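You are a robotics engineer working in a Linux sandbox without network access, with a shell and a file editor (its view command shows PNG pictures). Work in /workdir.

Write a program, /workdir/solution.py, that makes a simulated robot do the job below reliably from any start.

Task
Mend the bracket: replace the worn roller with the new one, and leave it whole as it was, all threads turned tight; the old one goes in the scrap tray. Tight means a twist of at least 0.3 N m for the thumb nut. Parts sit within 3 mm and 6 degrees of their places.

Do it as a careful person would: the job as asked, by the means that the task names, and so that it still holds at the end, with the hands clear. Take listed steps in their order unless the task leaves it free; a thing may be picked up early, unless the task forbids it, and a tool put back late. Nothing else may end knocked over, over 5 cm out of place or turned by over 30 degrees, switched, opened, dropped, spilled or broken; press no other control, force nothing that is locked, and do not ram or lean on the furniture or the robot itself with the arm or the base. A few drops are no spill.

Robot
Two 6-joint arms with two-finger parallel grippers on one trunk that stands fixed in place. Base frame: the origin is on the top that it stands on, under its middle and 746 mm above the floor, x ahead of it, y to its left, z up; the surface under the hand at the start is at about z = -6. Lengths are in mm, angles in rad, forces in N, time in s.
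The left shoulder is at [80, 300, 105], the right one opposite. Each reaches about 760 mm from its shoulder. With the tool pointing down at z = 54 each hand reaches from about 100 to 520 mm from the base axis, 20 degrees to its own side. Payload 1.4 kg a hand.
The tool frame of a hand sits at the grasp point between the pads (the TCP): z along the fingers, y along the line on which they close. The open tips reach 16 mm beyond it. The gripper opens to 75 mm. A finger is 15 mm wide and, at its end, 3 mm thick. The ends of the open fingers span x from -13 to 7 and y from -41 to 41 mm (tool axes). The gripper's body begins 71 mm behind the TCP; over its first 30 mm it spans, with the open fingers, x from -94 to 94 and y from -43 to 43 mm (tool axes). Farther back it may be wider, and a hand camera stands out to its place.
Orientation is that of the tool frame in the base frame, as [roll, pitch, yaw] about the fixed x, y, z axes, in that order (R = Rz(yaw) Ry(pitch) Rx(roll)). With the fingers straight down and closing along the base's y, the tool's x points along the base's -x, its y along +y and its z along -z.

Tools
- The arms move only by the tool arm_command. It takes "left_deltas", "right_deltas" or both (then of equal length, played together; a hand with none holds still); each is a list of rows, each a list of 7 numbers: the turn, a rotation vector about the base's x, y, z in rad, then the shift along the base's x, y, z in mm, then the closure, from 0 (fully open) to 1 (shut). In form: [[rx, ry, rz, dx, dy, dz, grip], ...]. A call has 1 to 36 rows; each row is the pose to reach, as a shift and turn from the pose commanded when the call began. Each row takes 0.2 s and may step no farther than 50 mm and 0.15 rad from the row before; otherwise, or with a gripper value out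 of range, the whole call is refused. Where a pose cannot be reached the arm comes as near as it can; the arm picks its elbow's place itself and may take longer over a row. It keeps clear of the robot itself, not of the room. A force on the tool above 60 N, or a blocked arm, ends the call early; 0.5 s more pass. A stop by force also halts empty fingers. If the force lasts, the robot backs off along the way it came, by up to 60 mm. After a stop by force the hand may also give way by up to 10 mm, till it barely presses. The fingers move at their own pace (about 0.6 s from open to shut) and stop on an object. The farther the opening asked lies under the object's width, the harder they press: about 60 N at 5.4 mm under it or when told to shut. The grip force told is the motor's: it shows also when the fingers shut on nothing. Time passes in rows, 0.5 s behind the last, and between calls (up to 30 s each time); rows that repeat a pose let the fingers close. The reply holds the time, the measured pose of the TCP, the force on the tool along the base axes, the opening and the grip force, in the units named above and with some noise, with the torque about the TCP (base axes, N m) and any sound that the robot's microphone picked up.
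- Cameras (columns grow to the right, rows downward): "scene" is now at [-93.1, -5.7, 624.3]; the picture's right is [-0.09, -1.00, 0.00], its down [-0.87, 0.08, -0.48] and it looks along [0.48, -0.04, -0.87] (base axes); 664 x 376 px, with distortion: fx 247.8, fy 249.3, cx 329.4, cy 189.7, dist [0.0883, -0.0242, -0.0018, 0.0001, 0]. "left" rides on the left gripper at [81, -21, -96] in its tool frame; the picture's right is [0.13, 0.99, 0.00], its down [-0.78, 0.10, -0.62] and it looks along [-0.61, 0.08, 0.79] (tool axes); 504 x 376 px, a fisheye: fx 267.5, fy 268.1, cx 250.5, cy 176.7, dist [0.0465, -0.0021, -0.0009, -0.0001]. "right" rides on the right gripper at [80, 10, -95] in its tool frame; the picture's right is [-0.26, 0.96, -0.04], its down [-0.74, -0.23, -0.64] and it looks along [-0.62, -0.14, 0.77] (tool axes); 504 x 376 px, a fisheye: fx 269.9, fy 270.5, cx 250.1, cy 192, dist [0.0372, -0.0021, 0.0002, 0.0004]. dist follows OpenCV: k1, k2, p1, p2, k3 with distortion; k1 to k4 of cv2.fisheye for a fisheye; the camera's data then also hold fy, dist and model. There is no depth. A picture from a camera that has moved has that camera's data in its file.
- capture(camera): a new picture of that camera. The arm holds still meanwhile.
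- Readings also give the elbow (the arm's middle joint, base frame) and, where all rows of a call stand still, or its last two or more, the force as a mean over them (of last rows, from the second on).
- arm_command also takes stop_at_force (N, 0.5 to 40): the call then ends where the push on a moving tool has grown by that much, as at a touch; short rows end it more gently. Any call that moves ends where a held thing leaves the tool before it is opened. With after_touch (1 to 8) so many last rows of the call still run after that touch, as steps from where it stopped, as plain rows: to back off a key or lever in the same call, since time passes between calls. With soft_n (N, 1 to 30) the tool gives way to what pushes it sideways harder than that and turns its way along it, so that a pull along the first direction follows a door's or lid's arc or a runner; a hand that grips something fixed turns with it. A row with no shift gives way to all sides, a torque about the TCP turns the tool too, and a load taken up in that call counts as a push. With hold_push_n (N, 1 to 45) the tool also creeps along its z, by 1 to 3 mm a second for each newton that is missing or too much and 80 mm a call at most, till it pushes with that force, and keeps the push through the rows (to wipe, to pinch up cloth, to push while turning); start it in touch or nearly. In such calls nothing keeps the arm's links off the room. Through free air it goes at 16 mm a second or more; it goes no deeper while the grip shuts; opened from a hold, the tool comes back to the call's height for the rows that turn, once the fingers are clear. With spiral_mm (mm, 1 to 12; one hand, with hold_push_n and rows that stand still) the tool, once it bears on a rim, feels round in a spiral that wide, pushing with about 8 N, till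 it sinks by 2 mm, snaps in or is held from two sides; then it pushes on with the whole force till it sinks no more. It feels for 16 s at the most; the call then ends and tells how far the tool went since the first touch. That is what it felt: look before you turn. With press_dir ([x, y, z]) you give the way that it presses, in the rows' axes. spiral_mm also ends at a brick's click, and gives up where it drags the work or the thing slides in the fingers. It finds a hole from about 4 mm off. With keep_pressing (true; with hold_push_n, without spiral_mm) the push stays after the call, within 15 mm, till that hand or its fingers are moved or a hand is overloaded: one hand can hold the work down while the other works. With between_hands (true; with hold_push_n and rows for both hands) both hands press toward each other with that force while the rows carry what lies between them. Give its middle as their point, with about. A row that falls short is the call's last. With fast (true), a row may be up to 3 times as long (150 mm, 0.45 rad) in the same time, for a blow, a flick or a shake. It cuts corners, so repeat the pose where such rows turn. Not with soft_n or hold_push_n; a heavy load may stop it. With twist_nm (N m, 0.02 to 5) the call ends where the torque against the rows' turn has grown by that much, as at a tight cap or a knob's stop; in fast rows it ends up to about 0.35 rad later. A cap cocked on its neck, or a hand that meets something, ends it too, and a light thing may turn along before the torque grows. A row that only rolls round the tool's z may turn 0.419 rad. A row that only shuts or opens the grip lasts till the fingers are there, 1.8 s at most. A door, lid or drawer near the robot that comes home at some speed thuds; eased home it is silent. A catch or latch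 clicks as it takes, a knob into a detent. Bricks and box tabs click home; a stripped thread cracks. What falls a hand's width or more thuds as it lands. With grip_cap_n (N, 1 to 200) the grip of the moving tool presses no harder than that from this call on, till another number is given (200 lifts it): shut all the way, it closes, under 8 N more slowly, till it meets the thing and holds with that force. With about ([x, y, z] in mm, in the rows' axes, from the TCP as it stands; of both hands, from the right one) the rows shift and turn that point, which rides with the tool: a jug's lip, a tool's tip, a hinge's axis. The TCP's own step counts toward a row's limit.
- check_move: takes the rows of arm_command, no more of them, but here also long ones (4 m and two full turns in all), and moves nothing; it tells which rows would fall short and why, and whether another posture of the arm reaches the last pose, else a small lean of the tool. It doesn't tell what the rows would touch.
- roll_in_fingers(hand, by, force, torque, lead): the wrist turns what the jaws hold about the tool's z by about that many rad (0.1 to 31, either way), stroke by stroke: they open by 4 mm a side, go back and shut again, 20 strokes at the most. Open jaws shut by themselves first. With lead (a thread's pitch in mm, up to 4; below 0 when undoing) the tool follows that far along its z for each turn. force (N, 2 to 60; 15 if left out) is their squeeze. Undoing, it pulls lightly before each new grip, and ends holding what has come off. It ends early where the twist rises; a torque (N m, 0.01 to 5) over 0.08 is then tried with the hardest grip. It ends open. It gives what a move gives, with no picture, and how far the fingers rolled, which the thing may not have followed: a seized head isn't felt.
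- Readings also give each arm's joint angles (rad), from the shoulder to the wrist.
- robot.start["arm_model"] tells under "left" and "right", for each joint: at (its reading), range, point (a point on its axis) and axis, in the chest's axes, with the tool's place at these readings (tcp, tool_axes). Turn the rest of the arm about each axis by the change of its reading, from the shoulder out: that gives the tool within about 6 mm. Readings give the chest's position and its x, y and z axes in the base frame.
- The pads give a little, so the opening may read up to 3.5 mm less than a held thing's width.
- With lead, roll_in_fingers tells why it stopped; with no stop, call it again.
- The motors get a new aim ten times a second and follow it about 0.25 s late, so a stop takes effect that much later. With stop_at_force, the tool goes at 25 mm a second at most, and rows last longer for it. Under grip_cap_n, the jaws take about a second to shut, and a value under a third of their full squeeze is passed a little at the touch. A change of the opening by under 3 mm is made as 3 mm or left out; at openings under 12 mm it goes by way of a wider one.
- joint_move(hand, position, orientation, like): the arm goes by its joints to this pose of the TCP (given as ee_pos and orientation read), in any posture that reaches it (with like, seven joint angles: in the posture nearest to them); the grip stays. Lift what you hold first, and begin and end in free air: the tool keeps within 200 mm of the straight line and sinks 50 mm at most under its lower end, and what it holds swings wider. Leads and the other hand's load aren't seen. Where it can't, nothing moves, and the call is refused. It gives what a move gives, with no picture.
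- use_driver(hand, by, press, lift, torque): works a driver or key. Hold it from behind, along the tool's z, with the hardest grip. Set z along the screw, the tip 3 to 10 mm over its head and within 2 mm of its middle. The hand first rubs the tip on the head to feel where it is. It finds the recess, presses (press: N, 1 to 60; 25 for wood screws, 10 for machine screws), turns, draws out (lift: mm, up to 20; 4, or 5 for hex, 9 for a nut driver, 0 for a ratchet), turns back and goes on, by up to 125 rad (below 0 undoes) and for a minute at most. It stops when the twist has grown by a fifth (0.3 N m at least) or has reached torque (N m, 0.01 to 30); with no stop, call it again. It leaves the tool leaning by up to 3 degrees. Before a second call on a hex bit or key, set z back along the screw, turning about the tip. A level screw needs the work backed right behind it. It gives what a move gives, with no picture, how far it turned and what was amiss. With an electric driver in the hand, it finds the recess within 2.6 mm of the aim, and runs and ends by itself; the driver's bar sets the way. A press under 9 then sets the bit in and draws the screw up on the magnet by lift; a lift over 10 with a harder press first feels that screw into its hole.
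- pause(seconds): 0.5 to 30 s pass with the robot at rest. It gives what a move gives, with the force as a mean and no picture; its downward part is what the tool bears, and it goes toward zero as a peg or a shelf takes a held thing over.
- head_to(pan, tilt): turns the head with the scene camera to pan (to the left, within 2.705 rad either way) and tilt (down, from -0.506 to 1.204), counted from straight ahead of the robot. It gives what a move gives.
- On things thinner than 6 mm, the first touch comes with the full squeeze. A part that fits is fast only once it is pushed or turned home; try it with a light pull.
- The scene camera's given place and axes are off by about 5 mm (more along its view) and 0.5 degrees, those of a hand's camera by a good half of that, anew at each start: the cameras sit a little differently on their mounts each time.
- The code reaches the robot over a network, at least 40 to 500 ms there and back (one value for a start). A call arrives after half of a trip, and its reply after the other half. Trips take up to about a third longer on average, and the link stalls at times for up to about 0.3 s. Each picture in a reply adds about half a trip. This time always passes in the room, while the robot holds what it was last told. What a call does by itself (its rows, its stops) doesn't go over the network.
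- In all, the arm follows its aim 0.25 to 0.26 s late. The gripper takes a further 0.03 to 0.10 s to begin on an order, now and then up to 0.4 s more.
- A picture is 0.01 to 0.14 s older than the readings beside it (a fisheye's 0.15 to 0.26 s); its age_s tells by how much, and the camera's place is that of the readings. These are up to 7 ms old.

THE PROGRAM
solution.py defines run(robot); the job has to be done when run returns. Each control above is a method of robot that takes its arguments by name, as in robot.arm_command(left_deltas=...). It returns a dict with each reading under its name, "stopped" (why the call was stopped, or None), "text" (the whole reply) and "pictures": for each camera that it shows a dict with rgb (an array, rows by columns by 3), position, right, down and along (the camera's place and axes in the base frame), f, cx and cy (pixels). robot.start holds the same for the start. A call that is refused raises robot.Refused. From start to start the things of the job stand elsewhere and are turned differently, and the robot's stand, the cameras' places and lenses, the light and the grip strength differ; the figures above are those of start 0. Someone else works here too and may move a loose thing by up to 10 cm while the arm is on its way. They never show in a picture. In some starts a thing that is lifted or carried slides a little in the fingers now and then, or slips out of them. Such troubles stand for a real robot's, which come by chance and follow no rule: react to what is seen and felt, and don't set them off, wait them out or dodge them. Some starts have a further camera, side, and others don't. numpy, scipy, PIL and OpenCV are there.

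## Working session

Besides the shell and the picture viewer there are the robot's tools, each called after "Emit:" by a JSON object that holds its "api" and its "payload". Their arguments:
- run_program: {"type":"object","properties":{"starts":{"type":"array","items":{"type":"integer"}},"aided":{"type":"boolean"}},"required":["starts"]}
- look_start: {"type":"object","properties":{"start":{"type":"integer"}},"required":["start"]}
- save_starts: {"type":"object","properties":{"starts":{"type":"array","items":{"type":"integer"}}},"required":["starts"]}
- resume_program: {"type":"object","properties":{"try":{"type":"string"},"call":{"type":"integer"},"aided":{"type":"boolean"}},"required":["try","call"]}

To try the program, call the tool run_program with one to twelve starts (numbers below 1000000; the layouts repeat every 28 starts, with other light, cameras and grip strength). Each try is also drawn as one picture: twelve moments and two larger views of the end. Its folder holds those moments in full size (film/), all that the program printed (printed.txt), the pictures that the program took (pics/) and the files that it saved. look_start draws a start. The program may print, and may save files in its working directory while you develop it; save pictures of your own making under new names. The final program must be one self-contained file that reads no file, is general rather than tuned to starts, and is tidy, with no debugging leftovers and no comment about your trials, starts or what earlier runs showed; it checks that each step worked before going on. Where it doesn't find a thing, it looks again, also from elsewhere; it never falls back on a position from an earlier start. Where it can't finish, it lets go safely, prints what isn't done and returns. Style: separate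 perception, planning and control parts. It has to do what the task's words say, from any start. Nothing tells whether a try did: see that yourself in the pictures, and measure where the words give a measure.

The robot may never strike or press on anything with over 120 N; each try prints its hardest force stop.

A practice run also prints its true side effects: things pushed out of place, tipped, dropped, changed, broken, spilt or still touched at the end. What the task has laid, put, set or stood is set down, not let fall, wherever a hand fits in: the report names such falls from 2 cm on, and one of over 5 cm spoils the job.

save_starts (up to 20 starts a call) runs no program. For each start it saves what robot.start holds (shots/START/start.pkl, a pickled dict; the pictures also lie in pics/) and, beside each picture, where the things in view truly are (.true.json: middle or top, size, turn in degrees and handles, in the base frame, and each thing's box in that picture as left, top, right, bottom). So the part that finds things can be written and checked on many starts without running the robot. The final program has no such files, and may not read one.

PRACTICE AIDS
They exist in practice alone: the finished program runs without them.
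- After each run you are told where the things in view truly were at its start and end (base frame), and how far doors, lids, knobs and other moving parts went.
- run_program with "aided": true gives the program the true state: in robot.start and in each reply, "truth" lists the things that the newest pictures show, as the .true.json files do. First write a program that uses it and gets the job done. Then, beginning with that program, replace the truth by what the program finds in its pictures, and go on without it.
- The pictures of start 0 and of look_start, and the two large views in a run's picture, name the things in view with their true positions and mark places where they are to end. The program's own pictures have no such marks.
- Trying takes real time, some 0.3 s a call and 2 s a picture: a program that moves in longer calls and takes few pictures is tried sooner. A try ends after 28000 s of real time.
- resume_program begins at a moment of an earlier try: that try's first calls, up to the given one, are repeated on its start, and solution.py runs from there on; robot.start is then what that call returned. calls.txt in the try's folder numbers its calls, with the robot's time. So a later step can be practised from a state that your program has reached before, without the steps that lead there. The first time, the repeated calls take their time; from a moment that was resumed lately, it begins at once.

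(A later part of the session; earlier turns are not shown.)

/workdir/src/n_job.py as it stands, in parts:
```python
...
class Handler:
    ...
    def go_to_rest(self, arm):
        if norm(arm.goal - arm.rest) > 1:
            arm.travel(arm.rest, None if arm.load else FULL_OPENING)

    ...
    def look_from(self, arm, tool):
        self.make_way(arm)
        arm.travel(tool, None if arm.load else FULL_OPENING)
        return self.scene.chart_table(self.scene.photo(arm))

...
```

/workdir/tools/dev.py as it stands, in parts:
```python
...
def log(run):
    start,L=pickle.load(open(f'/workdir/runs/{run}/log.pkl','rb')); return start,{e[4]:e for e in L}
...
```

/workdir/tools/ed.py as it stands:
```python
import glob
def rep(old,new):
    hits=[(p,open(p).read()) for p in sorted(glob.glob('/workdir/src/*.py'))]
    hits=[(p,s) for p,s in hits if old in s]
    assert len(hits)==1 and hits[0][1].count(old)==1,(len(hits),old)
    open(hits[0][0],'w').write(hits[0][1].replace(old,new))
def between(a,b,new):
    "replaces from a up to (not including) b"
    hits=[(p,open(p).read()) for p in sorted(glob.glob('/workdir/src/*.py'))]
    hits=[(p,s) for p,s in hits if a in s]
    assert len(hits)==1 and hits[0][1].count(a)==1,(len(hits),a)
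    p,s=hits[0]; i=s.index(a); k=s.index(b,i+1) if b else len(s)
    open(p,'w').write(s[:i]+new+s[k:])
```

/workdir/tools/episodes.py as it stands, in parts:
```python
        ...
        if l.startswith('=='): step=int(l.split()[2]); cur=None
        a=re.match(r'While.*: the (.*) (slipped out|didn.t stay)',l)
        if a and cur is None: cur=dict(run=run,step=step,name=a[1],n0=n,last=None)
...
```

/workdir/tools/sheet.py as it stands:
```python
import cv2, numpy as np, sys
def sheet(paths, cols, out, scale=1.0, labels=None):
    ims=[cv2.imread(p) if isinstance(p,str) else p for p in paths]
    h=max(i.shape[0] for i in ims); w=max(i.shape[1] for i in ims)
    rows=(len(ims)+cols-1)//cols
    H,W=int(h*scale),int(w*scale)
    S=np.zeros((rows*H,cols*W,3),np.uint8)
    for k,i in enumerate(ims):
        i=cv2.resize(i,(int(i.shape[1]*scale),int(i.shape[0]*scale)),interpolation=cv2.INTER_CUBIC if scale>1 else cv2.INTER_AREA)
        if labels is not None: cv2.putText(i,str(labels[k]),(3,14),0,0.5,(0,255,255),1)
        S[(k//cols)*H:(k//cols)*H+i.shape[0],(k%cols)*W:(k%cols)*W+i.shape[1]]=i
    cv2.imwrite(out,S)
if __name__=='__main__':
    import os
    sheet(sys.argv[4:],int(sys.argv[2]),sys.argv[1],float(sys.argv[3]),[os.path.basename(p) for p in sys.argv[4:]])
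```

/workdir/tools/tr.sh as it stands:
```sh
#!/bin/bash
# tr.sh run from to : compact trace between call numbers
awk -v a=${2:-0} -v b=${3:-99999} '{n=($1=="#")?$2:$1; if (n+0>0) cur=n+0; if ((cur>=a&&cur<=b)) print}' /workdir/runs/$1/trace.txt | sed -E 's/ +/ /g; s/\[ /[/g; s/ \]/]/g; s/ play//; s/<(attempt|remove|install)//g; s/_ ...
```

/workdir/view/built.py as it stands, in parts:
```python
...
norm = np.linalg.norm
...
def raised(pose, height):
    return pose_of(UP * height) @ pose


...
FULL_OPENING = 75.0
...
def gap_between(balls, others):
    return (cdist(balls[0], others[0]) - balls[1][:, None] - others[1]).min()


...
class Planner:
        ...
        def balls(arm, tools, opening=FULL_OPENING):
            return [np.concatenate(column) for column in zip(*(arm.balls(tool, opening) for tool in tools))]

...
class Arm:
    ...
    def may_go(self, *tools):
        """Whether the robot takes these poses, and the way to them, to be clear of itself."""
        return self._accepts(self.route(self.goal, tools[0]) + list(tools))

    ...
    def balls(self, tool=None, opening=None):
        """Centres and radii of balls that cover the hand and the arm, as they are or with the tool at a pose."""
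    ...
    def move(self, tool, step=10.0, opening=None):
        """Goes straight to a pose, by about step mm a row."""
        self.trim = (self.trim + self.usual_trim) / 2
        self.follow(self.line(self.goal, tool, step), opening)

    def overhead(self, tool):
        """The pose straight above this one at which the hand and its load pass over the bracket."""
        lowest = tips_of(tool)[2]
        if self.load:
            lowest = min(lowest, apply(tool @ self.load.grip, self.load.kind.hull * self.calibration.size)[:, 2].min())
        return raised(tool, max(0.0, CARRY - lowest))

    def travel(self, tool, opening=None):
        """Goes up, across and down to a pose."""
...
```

Emit:
{"api": "run_program", "payload": {"starts": [224,225,226,227,228,229,230,231,232,233]}}

```text
start 224: the program ran to its end; ended at 1075 s after 416 calls; force stops 0; side effects: none; picture: runs/030_start224/film.png
truly, at the start (base frame, mm): bracket plate middle [299.0, -125.0, 46.0], turned -73.0 degrees; new roller middle [335.0, -348.0, 5.0], turned 165.0 degrees; roller middle [325.0, -212.0, 28.0], turned -73.0 degrees; axle brace middle [299.0, -125.0, 68.0], turned -73.0 degrees; idler arm middle [285.0, -78.0, 85.0], turned -73.0 degrees; damping bush middle [273.0, -39.0, 81.0], turned -73.0 degrees; damping bush middle [325.0, -212.0, 81.0], turned -73.0 degrees; retaining ring middle [273.0, -39.0, 44.0], turned -73.0 degrees; retaining ring middle [325.0, -212.0, 44.0], turned -73.0 degrees; thumb nut middle [273.0, -39.0, 95.0], turned 109.0 degrees; thumb nut middle [325.0, -212.0, 95.0], turned -145.0 degrees; worn roller middle [273.0, -39.0, 28.0], turned -73.0 degrees; scrap top [465.0, 181.0, -2.0], turned -81.0 degrees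; scrap tray middle [465.0, 181.0, 7.0], turned -81.0 degrees; leaflet middle [590.0, -337.0, 127.0], turned -95.0 degrees
truly, at the end (base frame, mm): bracket plate middle [299.0, -125.0, 46.0], turned -73.0 degrees; new roller middle [335.0, -348.0, 5.0], turned 165.0 degrees; roller middle [325.0, -212.0, 28.0], turned -73.0 degrees; nylon spacer middle [273.0, -39.0, 53.0], turned -73.0 degrees; nylon spacer middle [325.0, -212.0, 53.0], turned -73.0 degrees; axle brace middle [299.0, -125.0, 68.0], turned -73.0 degrees; idler arm middle [281.0, -297.0, 14.0], turned 163.0 degrees; damping bush middle [304.0, -411.0, -2.0], turned -150.0 degrees; damping bush middle [255.0, -423.0, -2.0], turned -152.0 degrees; retaining ring middle [273.0, -39.0, 44.0], turned -73.0 degrees; retaining ring middle [325.0, -212.0, 44.0], turned -73.0 degrees; thumb nut middle [268.0, -355.0, 3.0], turned -133.0 degrees; thumb nut middle [263.0, -399.0, 3.0], turned 127.0 degrees; worn roller middle [273.0, -39.0, 28.0], turned -73.0 degrees; scrap top [465.0, 181.0, -2.0], turned -81.0 degrees; scrap tray middle [465.0, 181.0, 7.0], turned -81.0 degrees
DROP 4 idler arm [171. -45. 132.]
While trying to take off the idler arm: the idler arm slipped out of the fingers
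While trying to take off the idler arm: the idler arm is out of reach
While trying to take off the idler arm: the idler arm is out of reach
While trying to take off the idler arm: the idler arm is out of reach
While trying to take off the idler arm: the idler arm is out of reach
Not done take off the idler arm
['== step 4 take off the idler arm call 290 t 515.3 size 0.944']
real 2596 cpu 426

start 225: the program ran to its end; ended at 1808 s after 503 calls; force stops 0; side effects: none; picture: runs/030_start225/film.png
truly, at the start (base frame, mm): bracket plate middle [321.0, -100.0, 49.0], turned -62.0 degrees; new roller middle [439.0, -414.0, 9.0], turned 145.0 degrees; roller middle [362.0, -178.0, 31.0], turned -62.0 degrees; nylon spacer middle [279.0, -21.0, 56.0], turned -62.0 degrees; axle brace middle [321.0, -100.0, 71.0], turned -62.0 degrees; idler arm middle [298.0, -57.0, 87.0], turned -62.0 degrees; damping bush middle [279.0, -21.0, 83.0], turned -62.0 degrees; damping bush middle [362.0, -178.0, 83.0], turned -62.0 degrees; retaining ring middle [279.0, -21.0, 47.0], turned -62.0 degrees; retaining ring middle [362.0, -178.0, 47.0], turned -62.0 degrees; thumb nut middle [279.0, -21.0, 97.0], turned -62.0 degrees; thumb nut middle [362.0, -178.0, 97.0], turned -62.0 degrees; worn roller middle [279.0, -21.0, 31.0], turned -62.0 degrees; scrap top [508.0, 250.0, 2.0], turned -89.0 degrees; scrap tray middle [508.0, 250.0, 11.0], turned -89.0 degrees; leaflet middle [692.0, -180.0, 139.0], turned -86.0 degrees
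truly, at the end (base frame, mm): bracket plate middle [321.0, -100.0, 49.0], turned -62.0 degrees; new roller middle [439.0, -414.0, 9.0], turned 145.0 degrees; roller middle [362.0, -178.0, 31.0], turned -62.0 degrees; nylon spacer middle [279.0, -22.0, 56.0], turned -62.0 degrees; nylon spacer middle [362.0, -178.0, 56.0], turned -62.0 degrees; axle brace middle [321.0, -100.0, 71.0], turned -62.0 degrees; idler arm middle [160.0, -114.0, 6.0], turned -118.0 degrees; damping bush middle [343.0, -338.0, 2.0], turned -135.0 degrees; damping bush middle [306.0, -361.0, 2.0], turned -69.0 degrees; retaining ring middle [279.0, -22.0, 47.0], turned -62.0 degrees; retaining ring middle [362.0, -178.0, 47.0], turned -62.0 degrees; thumb nut middle [330.0, -290.0, 7.0], turned 160.0 degrees; thumb nut middle [282.0, -314.0, 7.0], turned -146.0 degrees; worn roller middle [280.0, -21.0, 31.0], turned -63.0 degrees; scrap top [508.0, 250.0, 2.0], turned -89.0 degrees; scrap tray middle [508.0, 250.0, 11.0], turned -89.0 degrees
DROP 4 idler arm [-33. -46. 133.]
While trying to take off the idler arm: the idler arm slipped out of the fingers
While trying to take off the idler arm: the idler arm is out of reach
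While trying to take off the idler arm: the idler arm is out of reach
While trying to take off the idler arm: the idler arm can't be found
While trying to take off the idler arm: the idler arm is out of reach
Not done take off the idler arm
['== step 4 take off the idler arm call 288 t 533.5 size 0.933']
real 3556 cpu 1084

start 226: the program ran to its end; ended at 719 s after 402 calls; force stops 0; side effects: none; picture: runs/030_start226/film.png
truly, at the start (base frame, mm): bracket plate middle [199.0, -149.0, 48.0], turned -71.0 degrees; new roller middle [486.0, -287.0, 8.0], turned -112.0 degrees; roller middle [228.0, -232.0, 31.0], turned -71.0 degrees; axle brace middle [199.0, -149.0, 70.0], turned -71.0 degrees; idler arm middle [183.0, -103.0, 86.0], turned -71.0 degrees; damping bush middle [228.0, -232.0, 82.0], turned -71.0 degrees; retaining ring middle [170.0, -66.0, 46.0], turned -71.0 degrees; retaining ring middle [228.0, -232.0, 46.0], turned -71.0 degrees; thumb nut middle [170.0, -66.0, 95.0], turned -71.0 degrees; thumb nut middle [228.0, -232.0, 96.0], turned -172.0 degrees; worn roller middle [170.0, -66.0, 31.0], turned -71.0 degrees; scrap top [384.0, 288.0, 1.0], turned -82.0 degrees; scrap tray middle [384.0, 288.0, 11.0], turned -82.0 degrees; leaflet middle [572.0, -8.0, 129.0], turned -81.0 degrees
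truly, at the end (base frame, mm): bracket plate middle [199.0, -149.0, 48.0], turned -71.0 degrees; new roller middle [486.0, -287.0, 8.0], turned -112.0 degrees; roller middle [227.0, -233.0, 31.0], turned -71.0 degrees; nylon spacer middle [170.0, -66.0, 55.0], turned -71.0 degrees; nylon spacer middle [227.0, -232.0, 55.0], turned -71.0 degrees; axle brace middle [348.0, -212.0, 6.0], turned 112.0 degrees; idler arm middle [263.0, -415.0, 13.0], turned -148.0 degrees; damping bush middle [215.0, -306.0, 7.0], turned 175.0 degrees; damping bush middle [325.0, -345.0, 1.0], turned -133.0 degrees; retaining ring middle [170.0, -66.0, 46.0], turned -71.0 degrees; retaining ring middle [227.0, -232.0, 46.0], turned -71.0 degrees; thumb nut middle [276.0, -321.0, 7.0], turned 154.0 degrees; thumb nut middle [326.0, -297.0, 7.0], turned -88.0 degrees; worn roller middle [170.0, -66.0, 31.0], turned -71.0 degrees; scrap top [384.0, 288.0, 1.0], turned -82.0 degrees; scrap tray middle [384.0, 288.0, 11.0], turned -82.0 degrees
DROP 4 idler arm [ 78.  61. 133.]
While trying to take off the idler arm: the idler arm slipped out of the fingers
DROP 4 idler arm [266.  -8. 132.]
While trying to take off the idler arm: the idler arm slipped out of the fingers
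DROP 5 axle brace [ 78.  92. 133.]
While trying to take off the axle brace: the axle brace slipped out of the fingers
DROP 5 axle brace [ 67.  88. 143.]
While trying to take off the axle brace: the axle brace slipped out of the fingers
['== step 5 take off the axle brace call 347 t 639.8 size 0.92']
real 1474 cpu 64

start 227: the program ran to its end; ended at 1103 s after 408 calls; force stops 0; side effects: none; picture: runs/030_start227/film.png
truly, at the start (base frame, mm): bracket plate middle [349.0, -181.0, 47.0], turned -37.0 degrees; new roller middle [448.0, -408.0, 6.0], turned 22.0 degrees; roller middle [421.0, -236.0, 29.0], turned -37.0 degrees; nylon spacer middle [276.0, -126.0, 54.0], turned -37.0 degrees; axle brace middle [349.0, -181.0, 69.0], turned -37.0 degrees; idler arm middle [309.0, -151.0, 87.0], turned -37.0 degrees; damping bush middle [276.0, -126.0, 82.0], turned -37.0 degrees; damping bush middle [421.0, -236.0, 82.0], turned -37.0 degrees; retaining ring middle [276.0, -126.0, 45.0], turned -37.0 degrees; retaining ring middle [421.0, -236.0, 45.0], turned -37.0 degrees; thumb nut middle [276.0, -126.0, 96.0], turned -37.0 degrees; thumb nut middle [421.0, -236.0, 98.0], turned 107.0 degrees; worn roller middle [276.0, -126.0, 29.0], turned -37.0 degrees; scrap top [454.0, 196.0, -1.0], turned -77.0 degrees; scrap tray middle [454.0, 196.0, 9.0], turned -77.0 degrees; leaflet middle [663.0, -222.0, 121.0], turned -75.0 degrees
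truly, at the end (base frame, mm): bracket plate middle [349.0, -181.0, 47.0], turned -37.0 degrees; new roller middle [448.0, -408.0, 6.0], turned 22.0 degrees; roller middle [421.0, -236.0, 29.0], turned -37.0 degrees; nylon spacer middle [276.0, -126.0, 54.0], turned -37.0 degrees; nylon spacer middle [421.0, -236.0, 54.0], turned -37.0 degrees; axle brace middle [349.0, -181.0, 69.0], turned -37.0 degrees; idler arm middle [286.0, -324.0, 3.0], turned 97.0 degrees; damping bush middle [257.0, -314.0, -1.0], turned -66.0 degrees; damping bush middle [354.0, -374.0, -1.0], turned -90.0 degrees; retaining ring middle [276.0, -126.0, 45.0], turned -37.0 degrees; retaining ring middle [421.0, -236.0, 45.0], turned -37.0 degrees; thumb nut middle [330.0, -286.0, 4.0], turned 127.0 degrees; thumb nut middle [353.0, -327.0, 4.0], turned -159.0 degrees; worn roller middle [276.0, -126.0, 29.0], turned -37.0 degrees; scrap top [454.0, 196.0, -1.0], turned -77.0 degrees; scrap tray middle [454.0, 196.0, 9.0], turned -77.0 degrees
DROP 4 idler arm [  52. -163.  132.]
While trying to take off the idler arm: the idler arm slipped out of the fingers
While trying to take off the idler arm: the idler arm is out of reach
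While trying to take off the idler arm: the idler arm is out of reach
While trying to take off the idler arm: the idler arm is out of reach
While trying to take off the idler arm: the idler arm can't be found
Not done take off the idler arm
['== step 4 take off the idler arm call 277 t 499.2 size 0.958']
real 2495 cpu 461

start 228: the program ran to its end; ended at 1522 s after 446 calls; force stops 0; side effects: none; picture: runs/030_start228/film.png
truly, at the start (base frame, mm): bracket plate middle [274.0, -145.0, 51.0], turned -50.0 degrees; new roller middle [273.0, -332.0, 10.0], turned 176.0 degrees; roller middle [332.0, -214.0, 33.0], turned -50.0 degrees; nylon spacer middle [216.0, -75.0, 58.0], turned -50.0 degrees; axle brace middle [274.0, -145.0, 73.0], turned -50.0 degrees; idler arm middle [242.0, -107.0, 90.0], turned -50.0 degrees; damping bush middle [216.0, -75.0, 86.0], turned -50.0 degrees; damping bush middle [332.0, -214.0, 86.0], turned -50.0 degrees; retaining ring middle [216.0, -75.0, 49.0], turned -50.0 degrees; retaining ring middle [332.0, -214.0, 49.0], turned -50.0 degrees; thumb nut middle [216.0, -75.0, 99.0], turned -50.0 degrees; thumb nut middle [332.0, -214.0, 100.0], turned -50.0 degrees; worn roller middle [216.0, -75.0, 33.0], turned -50.0 degrees; scrap top [452.0, 222.0, 3.0], turned -96.0 degrees; scrap tray middle [452.0, 222.0, 13.0], turned -96.0 degrees; leaflet middle [634.0, -85.0, 128.0], turned -90.0 degrees
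truly, at the end (base frame, mm): bracket plate middle [275.0, -144.0, 51.0], turned -50.0 degrees; new roller middle [273.0, -332.0, 10.0], turned 176.0 degrees; roller middle [334.0, -213.0, 33.0], turned -50.0 degrees; nylon spacer middle [217.0, -76.0, 58.0], turned -50.0 degrees; nylon spacer middle [333.0, -213.0, 58.0], turned -50.0 degrees; axle brace middle [275.0, -145.0, 73.0], turned -50.0 degrees; idler arm middle [171.0, -426.0, 7.0], turned 159.0 degrees; damping bush middle [228.0, -403.0, 3.0], turned -148.0 degrees; damping bush middle [235.0, -448.0, 3.0], turned -118.0 degrees; retaining ring middle [217.0, -76.0, 49.0], turned -50.0 degrees; retaining ring middle [333.0, -213.0, 49.0], turned -50.0 degrees; thumb nut middle [352.0, -353.0, 8.0], turned -32.0 degrees; thumb nut middle [279.0, -426.0, 8.0], turned -7.0 degrees; worn roller middle [217.0, -76.0, 33.0], turned -50.0 degrees; scrap top [452.0, 222.0, 3.0], turned -96.0 degrees; scrap tray middle [452.0, 222.0, 13.0], turned -96.0 degrees
DROP 4 idler arm [138. -86. 133.]
While trying to take off the idler arm: the idler arm slipped out of the fingers
DROP 4 idler arm [ 188. -254.  133.]
While trying to take off the idler arm: the idler arm slipped out of the fingers
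While trying to take off the idler arm: the idler arm is out of reach
While trying to take off the idler arm: the idler arm is out of reach
While trying to take off the idler arm: the idler arm is out of reach
Not done take off the idler arm
['== step 4 take off the idler arm call 287 t 504.4 size 0.949']
real 3220 cpu 912

start 229: the program ran to its end; ended at 1268 s after 577 calls; force stops 0; side effects: none; picture: runs/030_start229/film.png
truly, at the start (base frame, mm): bracket plate middle [421.0, -146.0, 48.0], turned -46.0 degrees; new roller middle [481.0, -370.0, 7.0], turned -109.0 degrees; roller middle [485.0, -213.0, 30.0], turned -46.0 degrees; nylon spacer middle [357.0, -79.0, 56.0], turned -46.0 degrees; nylon spacer middle [485.0, -213.0, 56.0], turned -46.0 degrees; axle brace middle [421.0, -146.0, 71.0], turned -46.0 degrees; idler arm middle [386.0, -110.0, 89.0], turned -46.0 degrees; damping bush middle [357.0, -79.0, 84.0], turned -46.0 degrees; damping bush middle [485.0, -213.0, 84.0], turned -46.0 degrees; retaining ring middle [357.0, -79.0, 46.0], turned -46.0 degrees; retaining ring middle [485.0, -213.0, 46.0], turned -46.0 degrees; thumb nut middle [357.0, -79.0, 98.0], turned -46.0 degrees; thumb nut middle [485.0, -213.0, 98.0], turned -46.0 degrees; worn roller middle [357.0, -79.0, 30.0], turned -46.0 degrees; scrap top [448.0, 337.0, -1.0], turned -78.0 degrees; scrap tray middle [448.0, 337.0, 9.0], turned -78.0 degrees
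truly, at the end (base frame, mm): bracket plate middle [421.0, -146.0, 48.0], turned -46.0 degrees; new roller middle [481.0, -370.0, 7.0], turned -109.0 degrees; roller middle [485.0, -212.0, 30.0], turned -46.0 degrees; nylon spacer middle [358.0, -79.0, 56.0], turned -46.0 degrees; nylon spacer middle [485.0, -212.0, 56.0], turned -46.0 degrees; axle brace middle [351.0, -356.0, 4.0], turned -135.0 degrees; idler arm middle [332.0, -215.0, 12.0], turned 152.0 degrees; damping bush middle [298.0, -307.0, 0.0], turned -70.0 degrees; damping bush middle [296.0, -355.0, 0.0], turned -71.0 degrees; retaining ring middle [357.0, -79.0, 46.0], turned -46.0 degrees; retaining ring middle [485.0, -212.0, 46.0], turned -46.0 degrees; thumb nut middle [345.0, -283.0, 5.0], turned -152.0 degrees; thumb nut middle [383.0, -368.0, 5.0], turned 117.0 degrees; worn roller middle [357.0, -79.0, 30.0], turned -46.0 degrees; scrap top [448.0, 337.0, -1.0], turned -78.0 degrees; scrap tray middle [448.0, 337.0, 9.0], turned -78.0 degrees
DROP 4 idler arm [ -3. -94. 132.]
While trying to take off the idler arm: the idler arm slipped out of the fingers
DROP 4 idler arm [  -1. -100.  133.]
While trying to take off the idler arm: the idler arm slipped out of the fingers
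DROP 5 axle brace [ 100. -218.  132.]
While trying to take off the axle brace: the axle brace slipped out of the fingers
While trying to take off the axle brace: the axle brace is out of reach
While trying to take off the axle brace: the axle brace is out of reach
While trying to take off the axle brace: the axle brace is out of reach
While trying to take off the axle brace: the axle brace is out of reach
Not done take off the axle brace
['== step 5 take off the axle brace call 409 t 805.0 size 0.96']
real 2439 cpu 221

start 230: the program ran to its end; ended at 729 s after 295 calls; force stops 0; side effects: none; picture: runs/030_start230/film.png
truly, at the start (base frame, mm): bracket plate middle [249.0, -76.0, 49.0], turned -46.0 degrees; new roller middle [287.0, -438.0, 8.0], turned 76.0 degrees; roller middle [312.0, -142.0, 31.0], turned -46.0 degrees; nylon spacer middle [312.0, -142.0, 57.0], turned -46.0 degrees; axle brace middle [249.0, -76.0, 72.0], turned -46.0 degrees; idler arm middle [215.0, -40.0, 89.0], turned -46.0 degrees; damping bush middle [186.0, -10.0, 85.0], turned -46.0 degrees; damping bush middle [312.0, -142.0, 85.0], turned -46.0 degrees; retaining ring middle [186.0, -10.0, 47.0], turned -46.0 degrees; retaining ring middle [312.0, -142.0, 47.0], turned -46.0 degrees; thumb nut middle [186.0, -10.0, 100.0], turned -48.0 degrees; thumb nut middle [312.0, -142.0, 100.0], turned 49.0 degrees; worn roller middle [186.0, -10.0, 31.0], turned -46.0 degrees; scrap top [392.0, 272.0, 0.0], turned -82.0 degrees; scrap tray middle [392.0, 272.0, 10.0], turned -82.0 degrees; leaflet middle [649.0, -234.0, 132.0], turned -81.0 degrees
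truly, at the end (base frame, mm): bracket plate middle [249.0, -76.0, 49.0], turned -47.0 degrees; new roller middle [287.0, -438.0, 8.0], turned 76.0 degrees; roller middle [312.0, -143.0, 31.0], turned -47.0 degrees; nylon spacer middle [187.0, -10.0, 57.0], turned -47.0 degrees; nylon spacer middle [312.0, -143.0, 57.0], turned -47.0 degrees; axle brace middle [249.0, -76.0, 72.0], turned -47.0 degrees; idler arm middle [278.0, -241.0, 20.0], turned -114.0 degrees; damping bush middle [242.0, -367.0, 1.0], turned -133.0 degrees; damping bush middle [363.0, -260.0, 1.0], turned -71.0 degrees; retaining ring middle [187.0, -10.0, 47.0], turned -47.0 degrees; retaining ring middle [312.0, -143.0, 47.0], turned -47.0 degrees; thumb nut middle [329.0, -297.0, 6.0], turned 161.0 degrees; thumb nut middle [277.0, -320.0, 6.0], turned -55.0 degrees; worn roller middle [187.0, -10.0, 31.0], turned -47.0 degrees; scrap top [392.0, 272.0, 0.0], turned -82.0 degrees; scrap tray middle [392.0, 272.0, 10.0], turned -82.0 degrees
DROP 4 idler arm [ 131. -108.  132.]
While trying to take off the idler arm: the idler arm slipped out of the fingers
While trying to take off the idler arm: the idler arm is out of reach
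While trying to take off the idler arm: the idler arm is out of reach
While trying to take off the idler arm: the idler arm is out of reach
While trying to take off the idler arm: the idler arm is out of reach
Not done take off the idler arm
['== step 4 take off the idler arm call 264 t 560.5 size 0.964']
real 1854 cpu 221

start 231: the program ran to its end; ended at 1060 s after 399 calls; force stops 0; side effects: none; picture: runs/030_start231/film.png
truly, at the start (base frame, mm): bracket plate middle [361.0, -207.0, 49.0], turned -103.0 degrees; new roller middle [277.0, -486.0, 8.0], turned 16.0 degrees; roller middle [340.0, -296.0, 31.0], turned -103.0 degrees; axle brace middle [361.0, -207.0, 71.0], turned -103.0 degrees; idler arm middle [372.0, -159.0, 89.0], turned -103.0 degrees; damping bush middle [381.0, -119.0, 84.0], turned -103.0 degrees; retaining ring middle [381.0, -118.0, 47.0], turned -103.0 degrees; retaining ring middle [340.0, -296.0, 47.0], turned -103.0 degrees; thumb nut middle [381.0, -118.0, 99.0], turned 122.0 degrees; thumb nut middle [340.0, -296.0, 98.0], turned -103.0 degrees; worn roller middle [381.0, -118.0, 31.0], turned -103.0 degrees; scrap top [493.0, 143.0, 0.0], turned -102.0 degrees; scrap tray middle [493.0, 143.0, 11.0], turned -102.0 degrees; leaflet middle [642.0, -199.0, 122.0], turned -93.0 degrees
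truly, at the end (base frame, mm): bracket plate middle [361.0, -207.0, 49.0], turned -103.0 degrees; new roller middle [277.0, -486.0, 8.0], turned 16.0 degrees; roller middle [341.0, -295.0, 31.0], turned -103.0 degrees; nylon spacer middle [381.0, -119.0, 56.0], turned -103.0 degrees; nylon spacer middle [341.0, -296.0, 56.0], turned -104.0 degrees; axle brace middle [361.0, -207.0, 71.0], turned -103.0 degrees; idler arm middle [297.0, -377.0, 16.0], turned 175.0 degrees; damping bush middle [251.0, -418.0, 1.0], turned 168.0 degrees; damping bush middle [322.0, -441.0, 1.0], turned -118.0 degrees; retaining ring middle [382.0, -119.0, 47.0], turned -103.0 degrees; retaining ring middle [340.0, -296.0, 47.0], turned -103.0 degrees; thumb nut middle [295.0, -393.0, 6.0], turned -176.0 degrees; thumb nut middle [225.0, -378.0, 6.0], turned 174.0 degrees; worn roller middle [381.0, -119.0, 31.0], turned -103.0 degrees; scrap top [493.0, 143.0, 0.0], turned -102.0 degrees; scrap tray middle [493.0, 143.0, 11.0], turned -102.0 degrees
DROP 4 idler arm [163. -37. 134.]
While trying to take off the idler arm: the idler arm slipped out of the fingers
While trying to take off the idler arm: the idler arm is out of reach
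While trying to take off the idler arm: the idler arm is out of reach
While trying to take off the idler arm: the idler arm is out of reach
While trying to take off the idler arm: the idler arm is out of reach
Not done take off the idler arm
['== step 4 take off the idler arm call 317 t 598.8 size 0.956']
real 2567 cpu 405

start 232: the program ran to its end; ended at 205 s after 106 calls; force stops 0; side effects: none; picture: runs/030_start232/film.png
truly, at the start (base frame, mm): bracket plate middle [389.0, -139.0, 45.0], turned -93.0 degrees; new roller middle [463.0, -453.0, 5.0], turned 162.0 degrees; roller middle [384.0, -227.0, 27.0], turned -93.0 degrees; axle brace middle [389.0, -139.0, 67.0], turned -93.0 degrees; idler arm middle [391.0, -90.0, 83.0], turned -93.0 degrees; damping bush middle [393.0, -50.0, 79.0], turned -93.0 degrees; damping bush middle [384.0, -227.0, 79.0], turned -93.0 degrees; retaining ring middle [393.0, -50.0, 43.0], turned -93.0 degrees; retaining ring middle [384.0, -227.0, 43.0], turned -93.0 degrees; thumb nut middle [393.0, -50.0, 94.0], turned 0.0 degrees; thumb nut middle [384.0, -227.0, 94.0], turned -146.0 degrees; worn roller middle [393.0, -50.0, 27.0], turned -93.0 degrees; scrap top [502.0, 270.0, -2.0], turned -79.0 degrees; scrap tray middle [502.0, 270.0, 9.0], turned -79.0 degrees; leaflet middle [642.0, -49.0, 127.0], turned -99.0 degrees; drum belt box middle [677.0, -576.0, 24.0], turned -122.0 degrees
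truly, at the end (base frame, mm): bracket plate middle [389.0, -139.0, 45.0], turned -93.0 degrees; new roller middle [463.0, -453.0, 5.0], turned 162.0 degrees; roller middle [385.0, -227.0, 27.0], turned -93.0 degrees; nylon spacer middle [393.0, -50.0, 52.0], turned -93.0 degrees; axle brace middle [389.0, -139.0, 67.0], turned -93.0 degrees; idler arm middle [391.0, -90.0, 83.0], turned -93.0 degrees; damping bush middle [393.0, -50.0, 79.0], turned -93.0 degrees; damping bush middle [385.0, -227.0, 79.0], turned -93.0 degrees; retaining ring middle [393.0, -50.0, 43.0], turned -93.0 degrees; retaining ring middle [385.0, -227.0, 43.0], turned -93.0 degrees; thumb nut middle [393.0, -50.0, 98.0], turned 15.0 degrees; thumb nut middle [385.0, -227.0, 94.0], turned -146.0 degrees; worn roller middle [393.0, -50.0, 27.0], turned -93.0 degrees; scrap top [502.0, 270.0, -2.0], turned -79.0 degrees; leaflet middle [642.0, -49.0, 127.0], turned -99.0 degrees; scrap tray middle [502.0, 270.0, 9.0], turned -79.0 degrees
While trying to take off the thumb nut: the right arm was stopped in row 6 (left hand): the arm was blocked (arm near the other arm); the commanded pose is now the measured one
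While trying to take off the thumb nut: the left arm falls short of its goal
While trying to take off the thumb nut: the left arm falls short of its goal
While trying to take off the thumb nut: the left arm falls short of its goal
While trying to take off the thumb nut: the left arm falls short of its goal
Not done take off the thumb nut
['== step 0 take off the thumb nut call 21 t 39.1 size 0.9272 ']
real 469 cpu 11

start 233: the program ran to its end; ended at 784 s after 413 calls; force stops 0; side effects: none; picture: runs/030_start233/film.png
truly, at the start (base frame, mm): bracket plate middle [383.0, -80.0, 54.0], turned -80.0 degrees; new roller middle [352.0, -424.0, 12.0], turned -140.0 degrees; roller middle [399.0, -174.0, 36.0], turned -80.0 degrees; nylon spacer middle [368.0, 13.0, 62.0], turned -80.0 degrees; nylon spacer middle [399.0, -174.0, 62.0], turned -80.0 degrees; axle brace middle [383.0, -80.0, 78.0], turned -80.0 degrees; idler arm middle [375.0, -29.0, 96.0], turned -80.0 degrees; damping bush middle [368.0, 13.0, 91.0], turned -80.0 degrees; damping bush middle [399.0, -174.0, 91.0], turned -80.0 degrees; retaining ring middle [368.0, 13.0, 52.0], turned -80.0 degrees; retaining ring middle [399.0, -174.0, 52.0], turned -80.0 degrees; thumb nut middle [368.0, 13.0, 106.0], turned -80.0 degrees; thumb nut middle [399.0, -174.0, 106.0], turned -80.0 degrees; worn roller middle [368.0, 13.0, 36.0], turned -80.0 degrees; scrap top [494.0, 228.0, 4.0], turned -70.0 degrees; scrap tray middle [494.0, 228.0, 14.0], turned -70.0 degrees
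truly, at the end (base frame, mm): bracket plate middle [384.0, -80.0, 54.0], turned -80.0 degrees; new roller middle [352.0, -424.0, 12.0], turned -140.0 degrees; roller middle [400.0, -174.0, 36.0], turned -80.0 degrees; nylon spacer middle [368.0, 13.0, 62.0], turned -80.0 degrees; nylon spacer middle [400.0, -174.0, 62.0], turned -80.0 degrees; axle brace middle [383.0, -80.0, 78.0], turned -80.0 degrees; idler arm middle [345.0, -310.0, 17.0], turned 89.0 degrees; damping bush middle [382.0, -351.0, 4.0], turned 163.0 degrees; damping bush middle [317.0, -355.0, 4.0], turned -158.0 degrees; retaining ring middle [368.0, 13.0, 52.0], turned -80.0 degrees; retaining ring middle [400.0, -174.0, 52.0], turned -80.0 degrees; thumb nut middle [474.0, -232.0, 10.0], turned -115.0 degrees; thumb nut middle [388.0, -329.0, 11.0], turned -57.0 degrees; worn roller middle [368.0, 13.0, 36.0], turned -80.0 degrees; scrap top [494.0, 228.0, 4.0], turned -70.0 degrees; scrap tray middle [494.0, 228.0, 14.0], turned -70.0 degrees
DROP 4 idler arm [ 214. -150.  134.]
While trying to take off the idler arm: the idler arm slipped out of the fingers
DROP 4 idler arm [238. -71. 152.]
While trying to take off the idler arm: the idler arm slipped out of the fingers
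While trying to take off the idler arm: the idler arm is out of reach
While trying to take off the idler arm: the idler arm is out of reach
While trying to take off the idler arm: the idler arm is out of reach
Not done take off the idler arm
['== step 4 take off the idler arm call 366 t 660.6 size 0.995']
real 1820 cpu 91
```

```bash
cd /workdir; W=330 tools/tr.sh 030_start232 76 97 | grep -v 'fit<fits' | sed -E 's/ Tz .*//' | head -40
```

```text
 76 match [bracket] n=390 q=0.87 [0.3 -1.5 -0.2 -0.1 -0. -0.1]
 77 [move<regrip_nut<unscrew] r tips [-95.5 -0.3 108.5] F [0.8, 1.5, 0.2]
 78 [shut<grip<regrip_nut] r tips [-96. -0.3 109.7] F [1.4, 1.2, 0.8]
 79 [turn_nut<unscrew] r tips [-94.4 -0.7 110.4] F [-1.4, -1.9, -3.2]
 80 [move<unscrew] r tips [-95.3 -0.2 110.1] F [2.3, 1.0, 0.9]
 81 [open<let_go<release] r tips [-94.4 -0.5 109.4] F [1.2, 0.5, 0.2]
 82 [turn_nut<regrip_nut<unscrew] r tips [-95.2 0.1 108.8] F [1.3, 0.9, 0.3]
 83 match [bracket] n=392 q=0.86 [-0.4 0.4 0. 0. 0. 0.1]
 84 [move<regrip_nut<unscrew] r tips [-95. -0. 108.7] F [1.0, 0.9, 0.3]
 85 [shut<grip<regrip_nut] r tips [-95.5 -0.5 109.] F [-3.4, -1.5, 0.3]
 86 [turn_nut<unscrew] r tips [-94.2 -1. 110.4] F [-2.5, -2.6, -6.1]
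 87 [move<unscrew] r tips [-95.6 -0.9 110.3] F [1.8, 2.2, 1.0]
 88 [open<let_go<release] r tips [-94.5 -0.2 109.2] F [-0.1, -0.2, -1.2]
 89 [turn_nut<regrip_nut<unscrew] r tips [-95.7 -0.8 109.6] F [1.0, -0.2, 0.5]
 90 match [bracket] n=391 q=0.86 [0.1 0.6 -0. 0. -0. 0.]
 91 [move<regrip_nut<unscrew] r tips [-95.6 -0.7 109.7] F [0.2, 0.4, 0.4]
 92 [shut<grip<regrip_nut] r tips [-95. -0.2 110.8] F [-0.7, -0.3, 0.8]
 93 [turn_nut<unscrew] r tips [-94.7 -0.9 118.8] F [-0.5, -1.3, -1.9]
 # 94 arm_command ['stopped in row 4 (right hand): the held thing left the tool; the commanded pose is now the measured one']
 95 [open<let_go<_command] r tips [-93.1 -0. 135.6] F [0.2, -0.6, 0.0]
 96 [travel<_dropping<go_to_rest] r tips [-93.8 1.4 142.] F [1.3, 0.3, -0.1]
 # 97 arm_command ['right hand out of reach, approached as far as the arm can: row 6 (row 6: the arm would meet the other arm; short by 18.0 mm and 0.0 rad)', 'stopped in row 6 (left hand): the arm was blocked (arm near the other arm); the commanded pose is now the measured one']
While trying to take off the thumb nut: the right arm was stopped in row 6 (left hand): the arm was blocked (arm near the other arm); the commanded pose is now the measured one
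```

```bash
cd /workdir && W=420 tools/tr.sh 030_start232 97 106 | sed -E 's/ Tz .*//' | head -14; W=200 tools/tr.sh 030_start232 21 45 | grep -v match | sed -E 's/ F \[.*//' | head -40; python - <<'EOF'
import sys; sys.path.insert(0,'tools')
from dev import *
s,L=log('030_start232')
for n in range(93,101):
    r=L[n][2]
    if 'left_opening' in r: print(n,[(k,len(v),np.round(v[-1],2).tolist()) for k,v in L[n][1].items() if 'deltas' in k],'\n   R',r['right_ee_pos'],r['right_joint angles'],r['right_opening'],'L',r['left_ee_pos'],r['left_ft_force'])
EOF
```

```text
 # 97 arm_command ['right hand out of reach, approached as far as the arm can: row 6 (row 6: the arm would meet the other arm; short by 18.0 mm and 0.0 rad)', 'stopped in row 6 (left hand): the arm was blocked (arm near the other arm); the commanded pose is now the measured one']
While trying to take off the thumb nut: the right arm was stopped in row 6 (left hand): the arm was blocked (arm near the other arm); the commanded pose is now the measured one
 # 98 arm_command ['left hand out of reach, approached as far as the arm can: row 5 (row 5: the arm would meet the other arm; short by 13.0 mm and 0.0 rad)']
 98 [travel<_dropping<go_to_rest] l tips [-49.7 -46.3 80.8] F [-0.2, 0.1, -2.9]
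 99 [travel<_dropping<go_to_rest] l tips [-48.9 -47.1 48.3] F [0.2, -0.1, 0.7]
While trying to take off the thumb nut: the left arm falls short of its goal
 # 100 arm_command ['left hand out of reach, approached as far as the arm can: row 3 (row 3: the arm would meet the other arm; short by 7.0 mm and 0.0 rad)']
 100 [travel<_dropping<go_to_rest] l tips [-55. -50.1 82.4] F [0.3, 0.9, -2.1]
 101 [travel<_dropping<go_to_rest] l tips [-56.2 -50.8 42.6] F [0.0, 0.7, 0.5]
While trying to take off the thumb nut: the left arm falls short of its goal
 # 102 arm_command ['left hand out of reach, approached as far as the arm can: row 3 (row 3: the arm would meet the other arm; short by 5.0 mm and 0.0 rad)']
 102 [travel<_dropping<go_to_rest] l tips [-58.9 -52.8 83.8] F [-0.1, -1.1, -1.9]
 103 [travel<_dropping<go_to_rest] l tips [-59.5 -53.8 39.7] F [-0.3, -0.4, 1.0]
While trying to take off the thumb nut: the left arm falls short of its goal
 21 spot new roller True [451.6 -452.5 -1.1]
== step 0 take off the thumb nut call 21 t 39.1 size 0.9272 bracket [378.22 -135.77 -92.88]
 22 [travel<_dropping<go_to_rest] r tips [184.9 -128.3 194.7]
 24 [travel<_dropping<go_to_rest] r tips [264. -141. 194.4]
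 25 [travel<_dropping<hover] l tips [-75.4 -124.2 166.6]
 27 [travel<_dropping<hover] l tips [-76.9 -125.2 164.2]
 29 [move<touch_plate<plate_held] l tips [-41.9 -41.5 165.3]
 30 [move<touch_plate<plate_held] l tips [-39.8 -41.9 53.7]
 32 [move<touch_plate<plate_held] l tips [-39.9 -40.4 36.1]
 33 [settle<touch_plate<plate_held] l tips [-39.7 -40.6 34.2]
 35 [move<touch_plate<plate_held] l tips [-38.7 -39.6 26.]
 36 [bear_down<plate_held<__enter__] l tips [-39.7 -42. 19.6]
 37 [travel<_dropping<hover] r tips [-94.5 -1.2 125.2]
 39 [move<reach_down_to<unscrew] r tips [-94.4 -0.5 126.]
 40 [move<reach_down_to<unscrew] r tips [-95. 0.2 102.9]
 41 [settle<grip<unscrew] r tips [-94.6 0.3 105.2]
 42 [shut<grip<unscrew] r tips [-94.3 1.2 105.4]
 44 [turn_nut<unscrew] r tips [-94. -0.7 106.3]
 45 [move<unscrew] r tips [-94.6 0.1 105.8]
93 [('right_deltas', 26, [-0.13, -0.12, 3.2, 2.04, 1.02, 8.33, 1.0])] 
   R [392.7, -41.7, 123.0] [0.73, 0.552, 0.0, 1.114, 1.422, 1.48, -1.548] 26.4 L [341.4, -95.4, 25.4] [-0.2, 0.4, 17.3]
94 [('right_deltas', 4, [-0.0, 0.0, -0.0, 0.05, -0.24, 14.92, 1.0])] 
   R [393.7, -42.9, 137.9] [0.726, 0.565, 0.0, 1.033, 1.489, 1.485, -1.55] 0.0 L [347.0, -97.9, 37.8] [-0.5, 0.3, 0.2]
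95 [('right_deltas', 1, [0.0, 0.0, 0.0, 0.0, 0.0, 0.0, 0.45])] 
   R [393.4, -43.4, 138.4] [0.728, 0.565, 0.0, 1.031, 1.494, 1.485, -1.548] 40.6 L [344.3, -97.2, 32.7] [0.5, 0.4, -0.2]
96 [('right_deltas', 2, [0.0, -0.0, -0.0, 0.37, -0.32, 6.55, 0.45])] 
   R [394.6, -43.0, 144.5] [0.726, 0.565, 0.0, 1.007, 1.506, 1.485, -1.548] 40.6 L [344.3, -97.2, 32.7] [-1.0, -0.4, 0.0]
97 [('right_deltas', 30, [0.05, 0.06, -2.65, -153.09, -337.39, 46.19, 0.0])] 
   R [339.2, -83.9, 144.3] [0.756, 0.276, 0.0, 1.424, 1.396, 1.513, -1.52] 74.7 L [344.8, -97.3, 33.7] [0.1, 0.4, -0.2]
98 [('left_deltas', 7, [0.05, 0.01, -0.03, -0.83, 3.54, 102.48, 0.81])] 
   R [339.9, -84.6, 144.7] [0.756, 0.276, 0.0, 1.424, 1.395, 1.518, -1.52] 74.7 L [339.3, -86.4, 83.3] [-0.2, 0.1, -2.9]
99 [('left_deltas', 2, [0.07, 0.03, -0.0, -4.67, 7.36, -52.88, 0.81])] 
   R [340.0, -84.7, 144.7] [0.756, 0.276, 0.0, 1.424, 1.395, 1.52, -1.52] 74.7 L [338.4, -87.4, 52.9] [0.2, -0.1, 0.7]
100 [('left_deltas', 4, [-0.0, 0.0, -0.0, 0.11, 0.78, 53.69, 0.81])] 
   R [340.2, -84.9, 145.0] [0.756, 0.276, 0.0, 1.424, 1.396, 1.522, -1.522] 74.7 L [336.2, -81.6, 85.3] [0.3, 0.9, -2.1]
```

View /workdir/runs/030_start232/film.png

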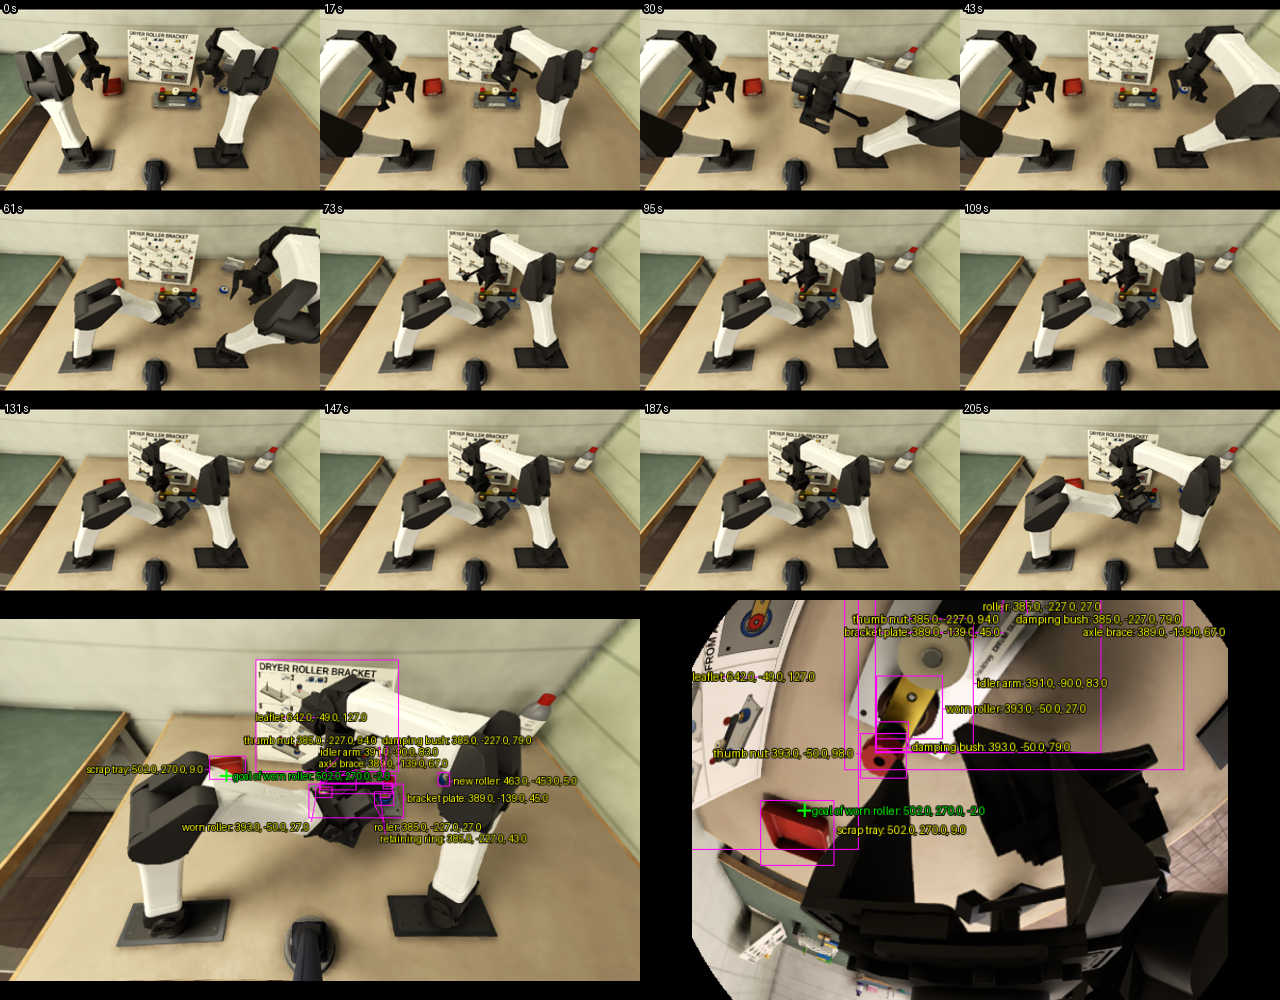

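```bash
cd /workdir && python - <<'EOF'
import sys; sys.path.insert(0,'tools')
from ed import rep,between
between('''    def go_to_rest(self, arm):''','''    def look_from(''','''    def go_to_rest(self, arm):
        """Takes a hand back to its rest, over the top of the other if that is in the way."""
        for _ in range(3):
            if arm.is_crowded and not arm.may_go(raised(arm.rest, -10)):
                arm.move(raised(arm.overhead(arm.goal), 25), 15)
        if norm(arm.goal - arm.rest) > 1:
            arm.travel(arm.rest, None if arm.load else FULL_OPENING)

    def make_way(self, arm):
        """Takes the other arm back to its rest, unless it holds the plate."""
        if not self.holding:
            if arm.is_crowded:
                self.go_to_rest(self.worker)
            self.go_to_rest(arm.other)

''')
rep('''    def picture(self):
''','''    @property
    def is_crowded(self):
        return gap_between(self.balls(), self.other.balls()) < 100

    def picture(self):
''')
rep("arm.may_go(raised(arm.rest, -10))","arm.may_go(arm.rest)")
EOF
for r in 224 225 227 228 229 230 231 233; do echo -n "$r: "; grep -E 'spot (idler|axle).*True|DROP|out of reach$' runs/030_start$r/trace.txt | sed -E 's/ +/ /g; s/While.*: the/!/; s/spot (idler arm|axle brace) True//; s/DROP.*/DROP/; s/! .*/!/' | tr '\n' ' ' | cut -c1-420; echo; done
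```

```text
224: DROP  308  [ 232.6 -276.7 8.2] !  312  [ 232.4 -276. 7.4] !  369  [ 233. -276.1 6.9] !  415  [ 233. -276. 7.1] ! 

225: DROP  341  [ 138. -153.4 36.4] !  373  [ 138.2 -154.3 35.1] !  502  [ 138.3 -153.9 36. ] ! 

227: DROP  296  [ 274.1 -285.3 37.5] !  300  [ 275.7 -285.1 35.9] !  314  [ 433.5 -241.1 62.4] ! 

228: DROP  305  [ 209.5 -271.4 0.4]  308  [ 209.4 -270.5 -0.1]  311  [ 209.7 -270.9 -0.6] DROP  353  [ 127.5 -414.9 34.6] !  391  [447.1 510.6 18.9] !  445  [ 129.6 -411.6 37. ] ! 

229: DROP  363  [ 287.9 -185. -0.5]  366  [ 288.6 -185.2 -0.6]  368  [ 289. -185.6 -0.5] DROP  380  [ 301.3 -188.9 -1.3]  383  [ 301.9 -189.7 -0.4]  389  [ 249.1 -164.4 -0.6]  392  [ 250.8 -165.3 -0.5]  394  [ 251. -165.3 -0.5]  409  [ 289. -190.6 -0.2] DROP  430  [ 352.8 -354.5 -1.1] !  434  [ 353. -354.7 -0.7] !  506  [ 353.5 -354.3 -1.5] !  576  [ 353.5 -355. -1.4] ! 

230: DROP  282  [ 241.6 -278.9 16. ] !  286  [ 241.6 -278.4 15.6] !  290  [ 242.1 -278.1 15.6] !  294  [ 241.5 -278.4 16. ] ! 

231: DROP  338  [ 250.2 -357.6 9. ] !  342  [ 250.6 -357.6 8. ] !  346  [ 250.1 -358.1 8.1] !  398  [ 252.7 -355.4 9.4] ! 

233: DROP  385  [ 359.8 -259.3 -3.9]  388  [ 362.2 -264.4 -2.7]  391  [ 361.9 -262.4 -3. ] DROP  404  [ 340.5 -261. -1.2] !  408  [ 340.7 -259.6 -3.3] !  412  [ 340.6 -259.8 -2.9] ! 
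```

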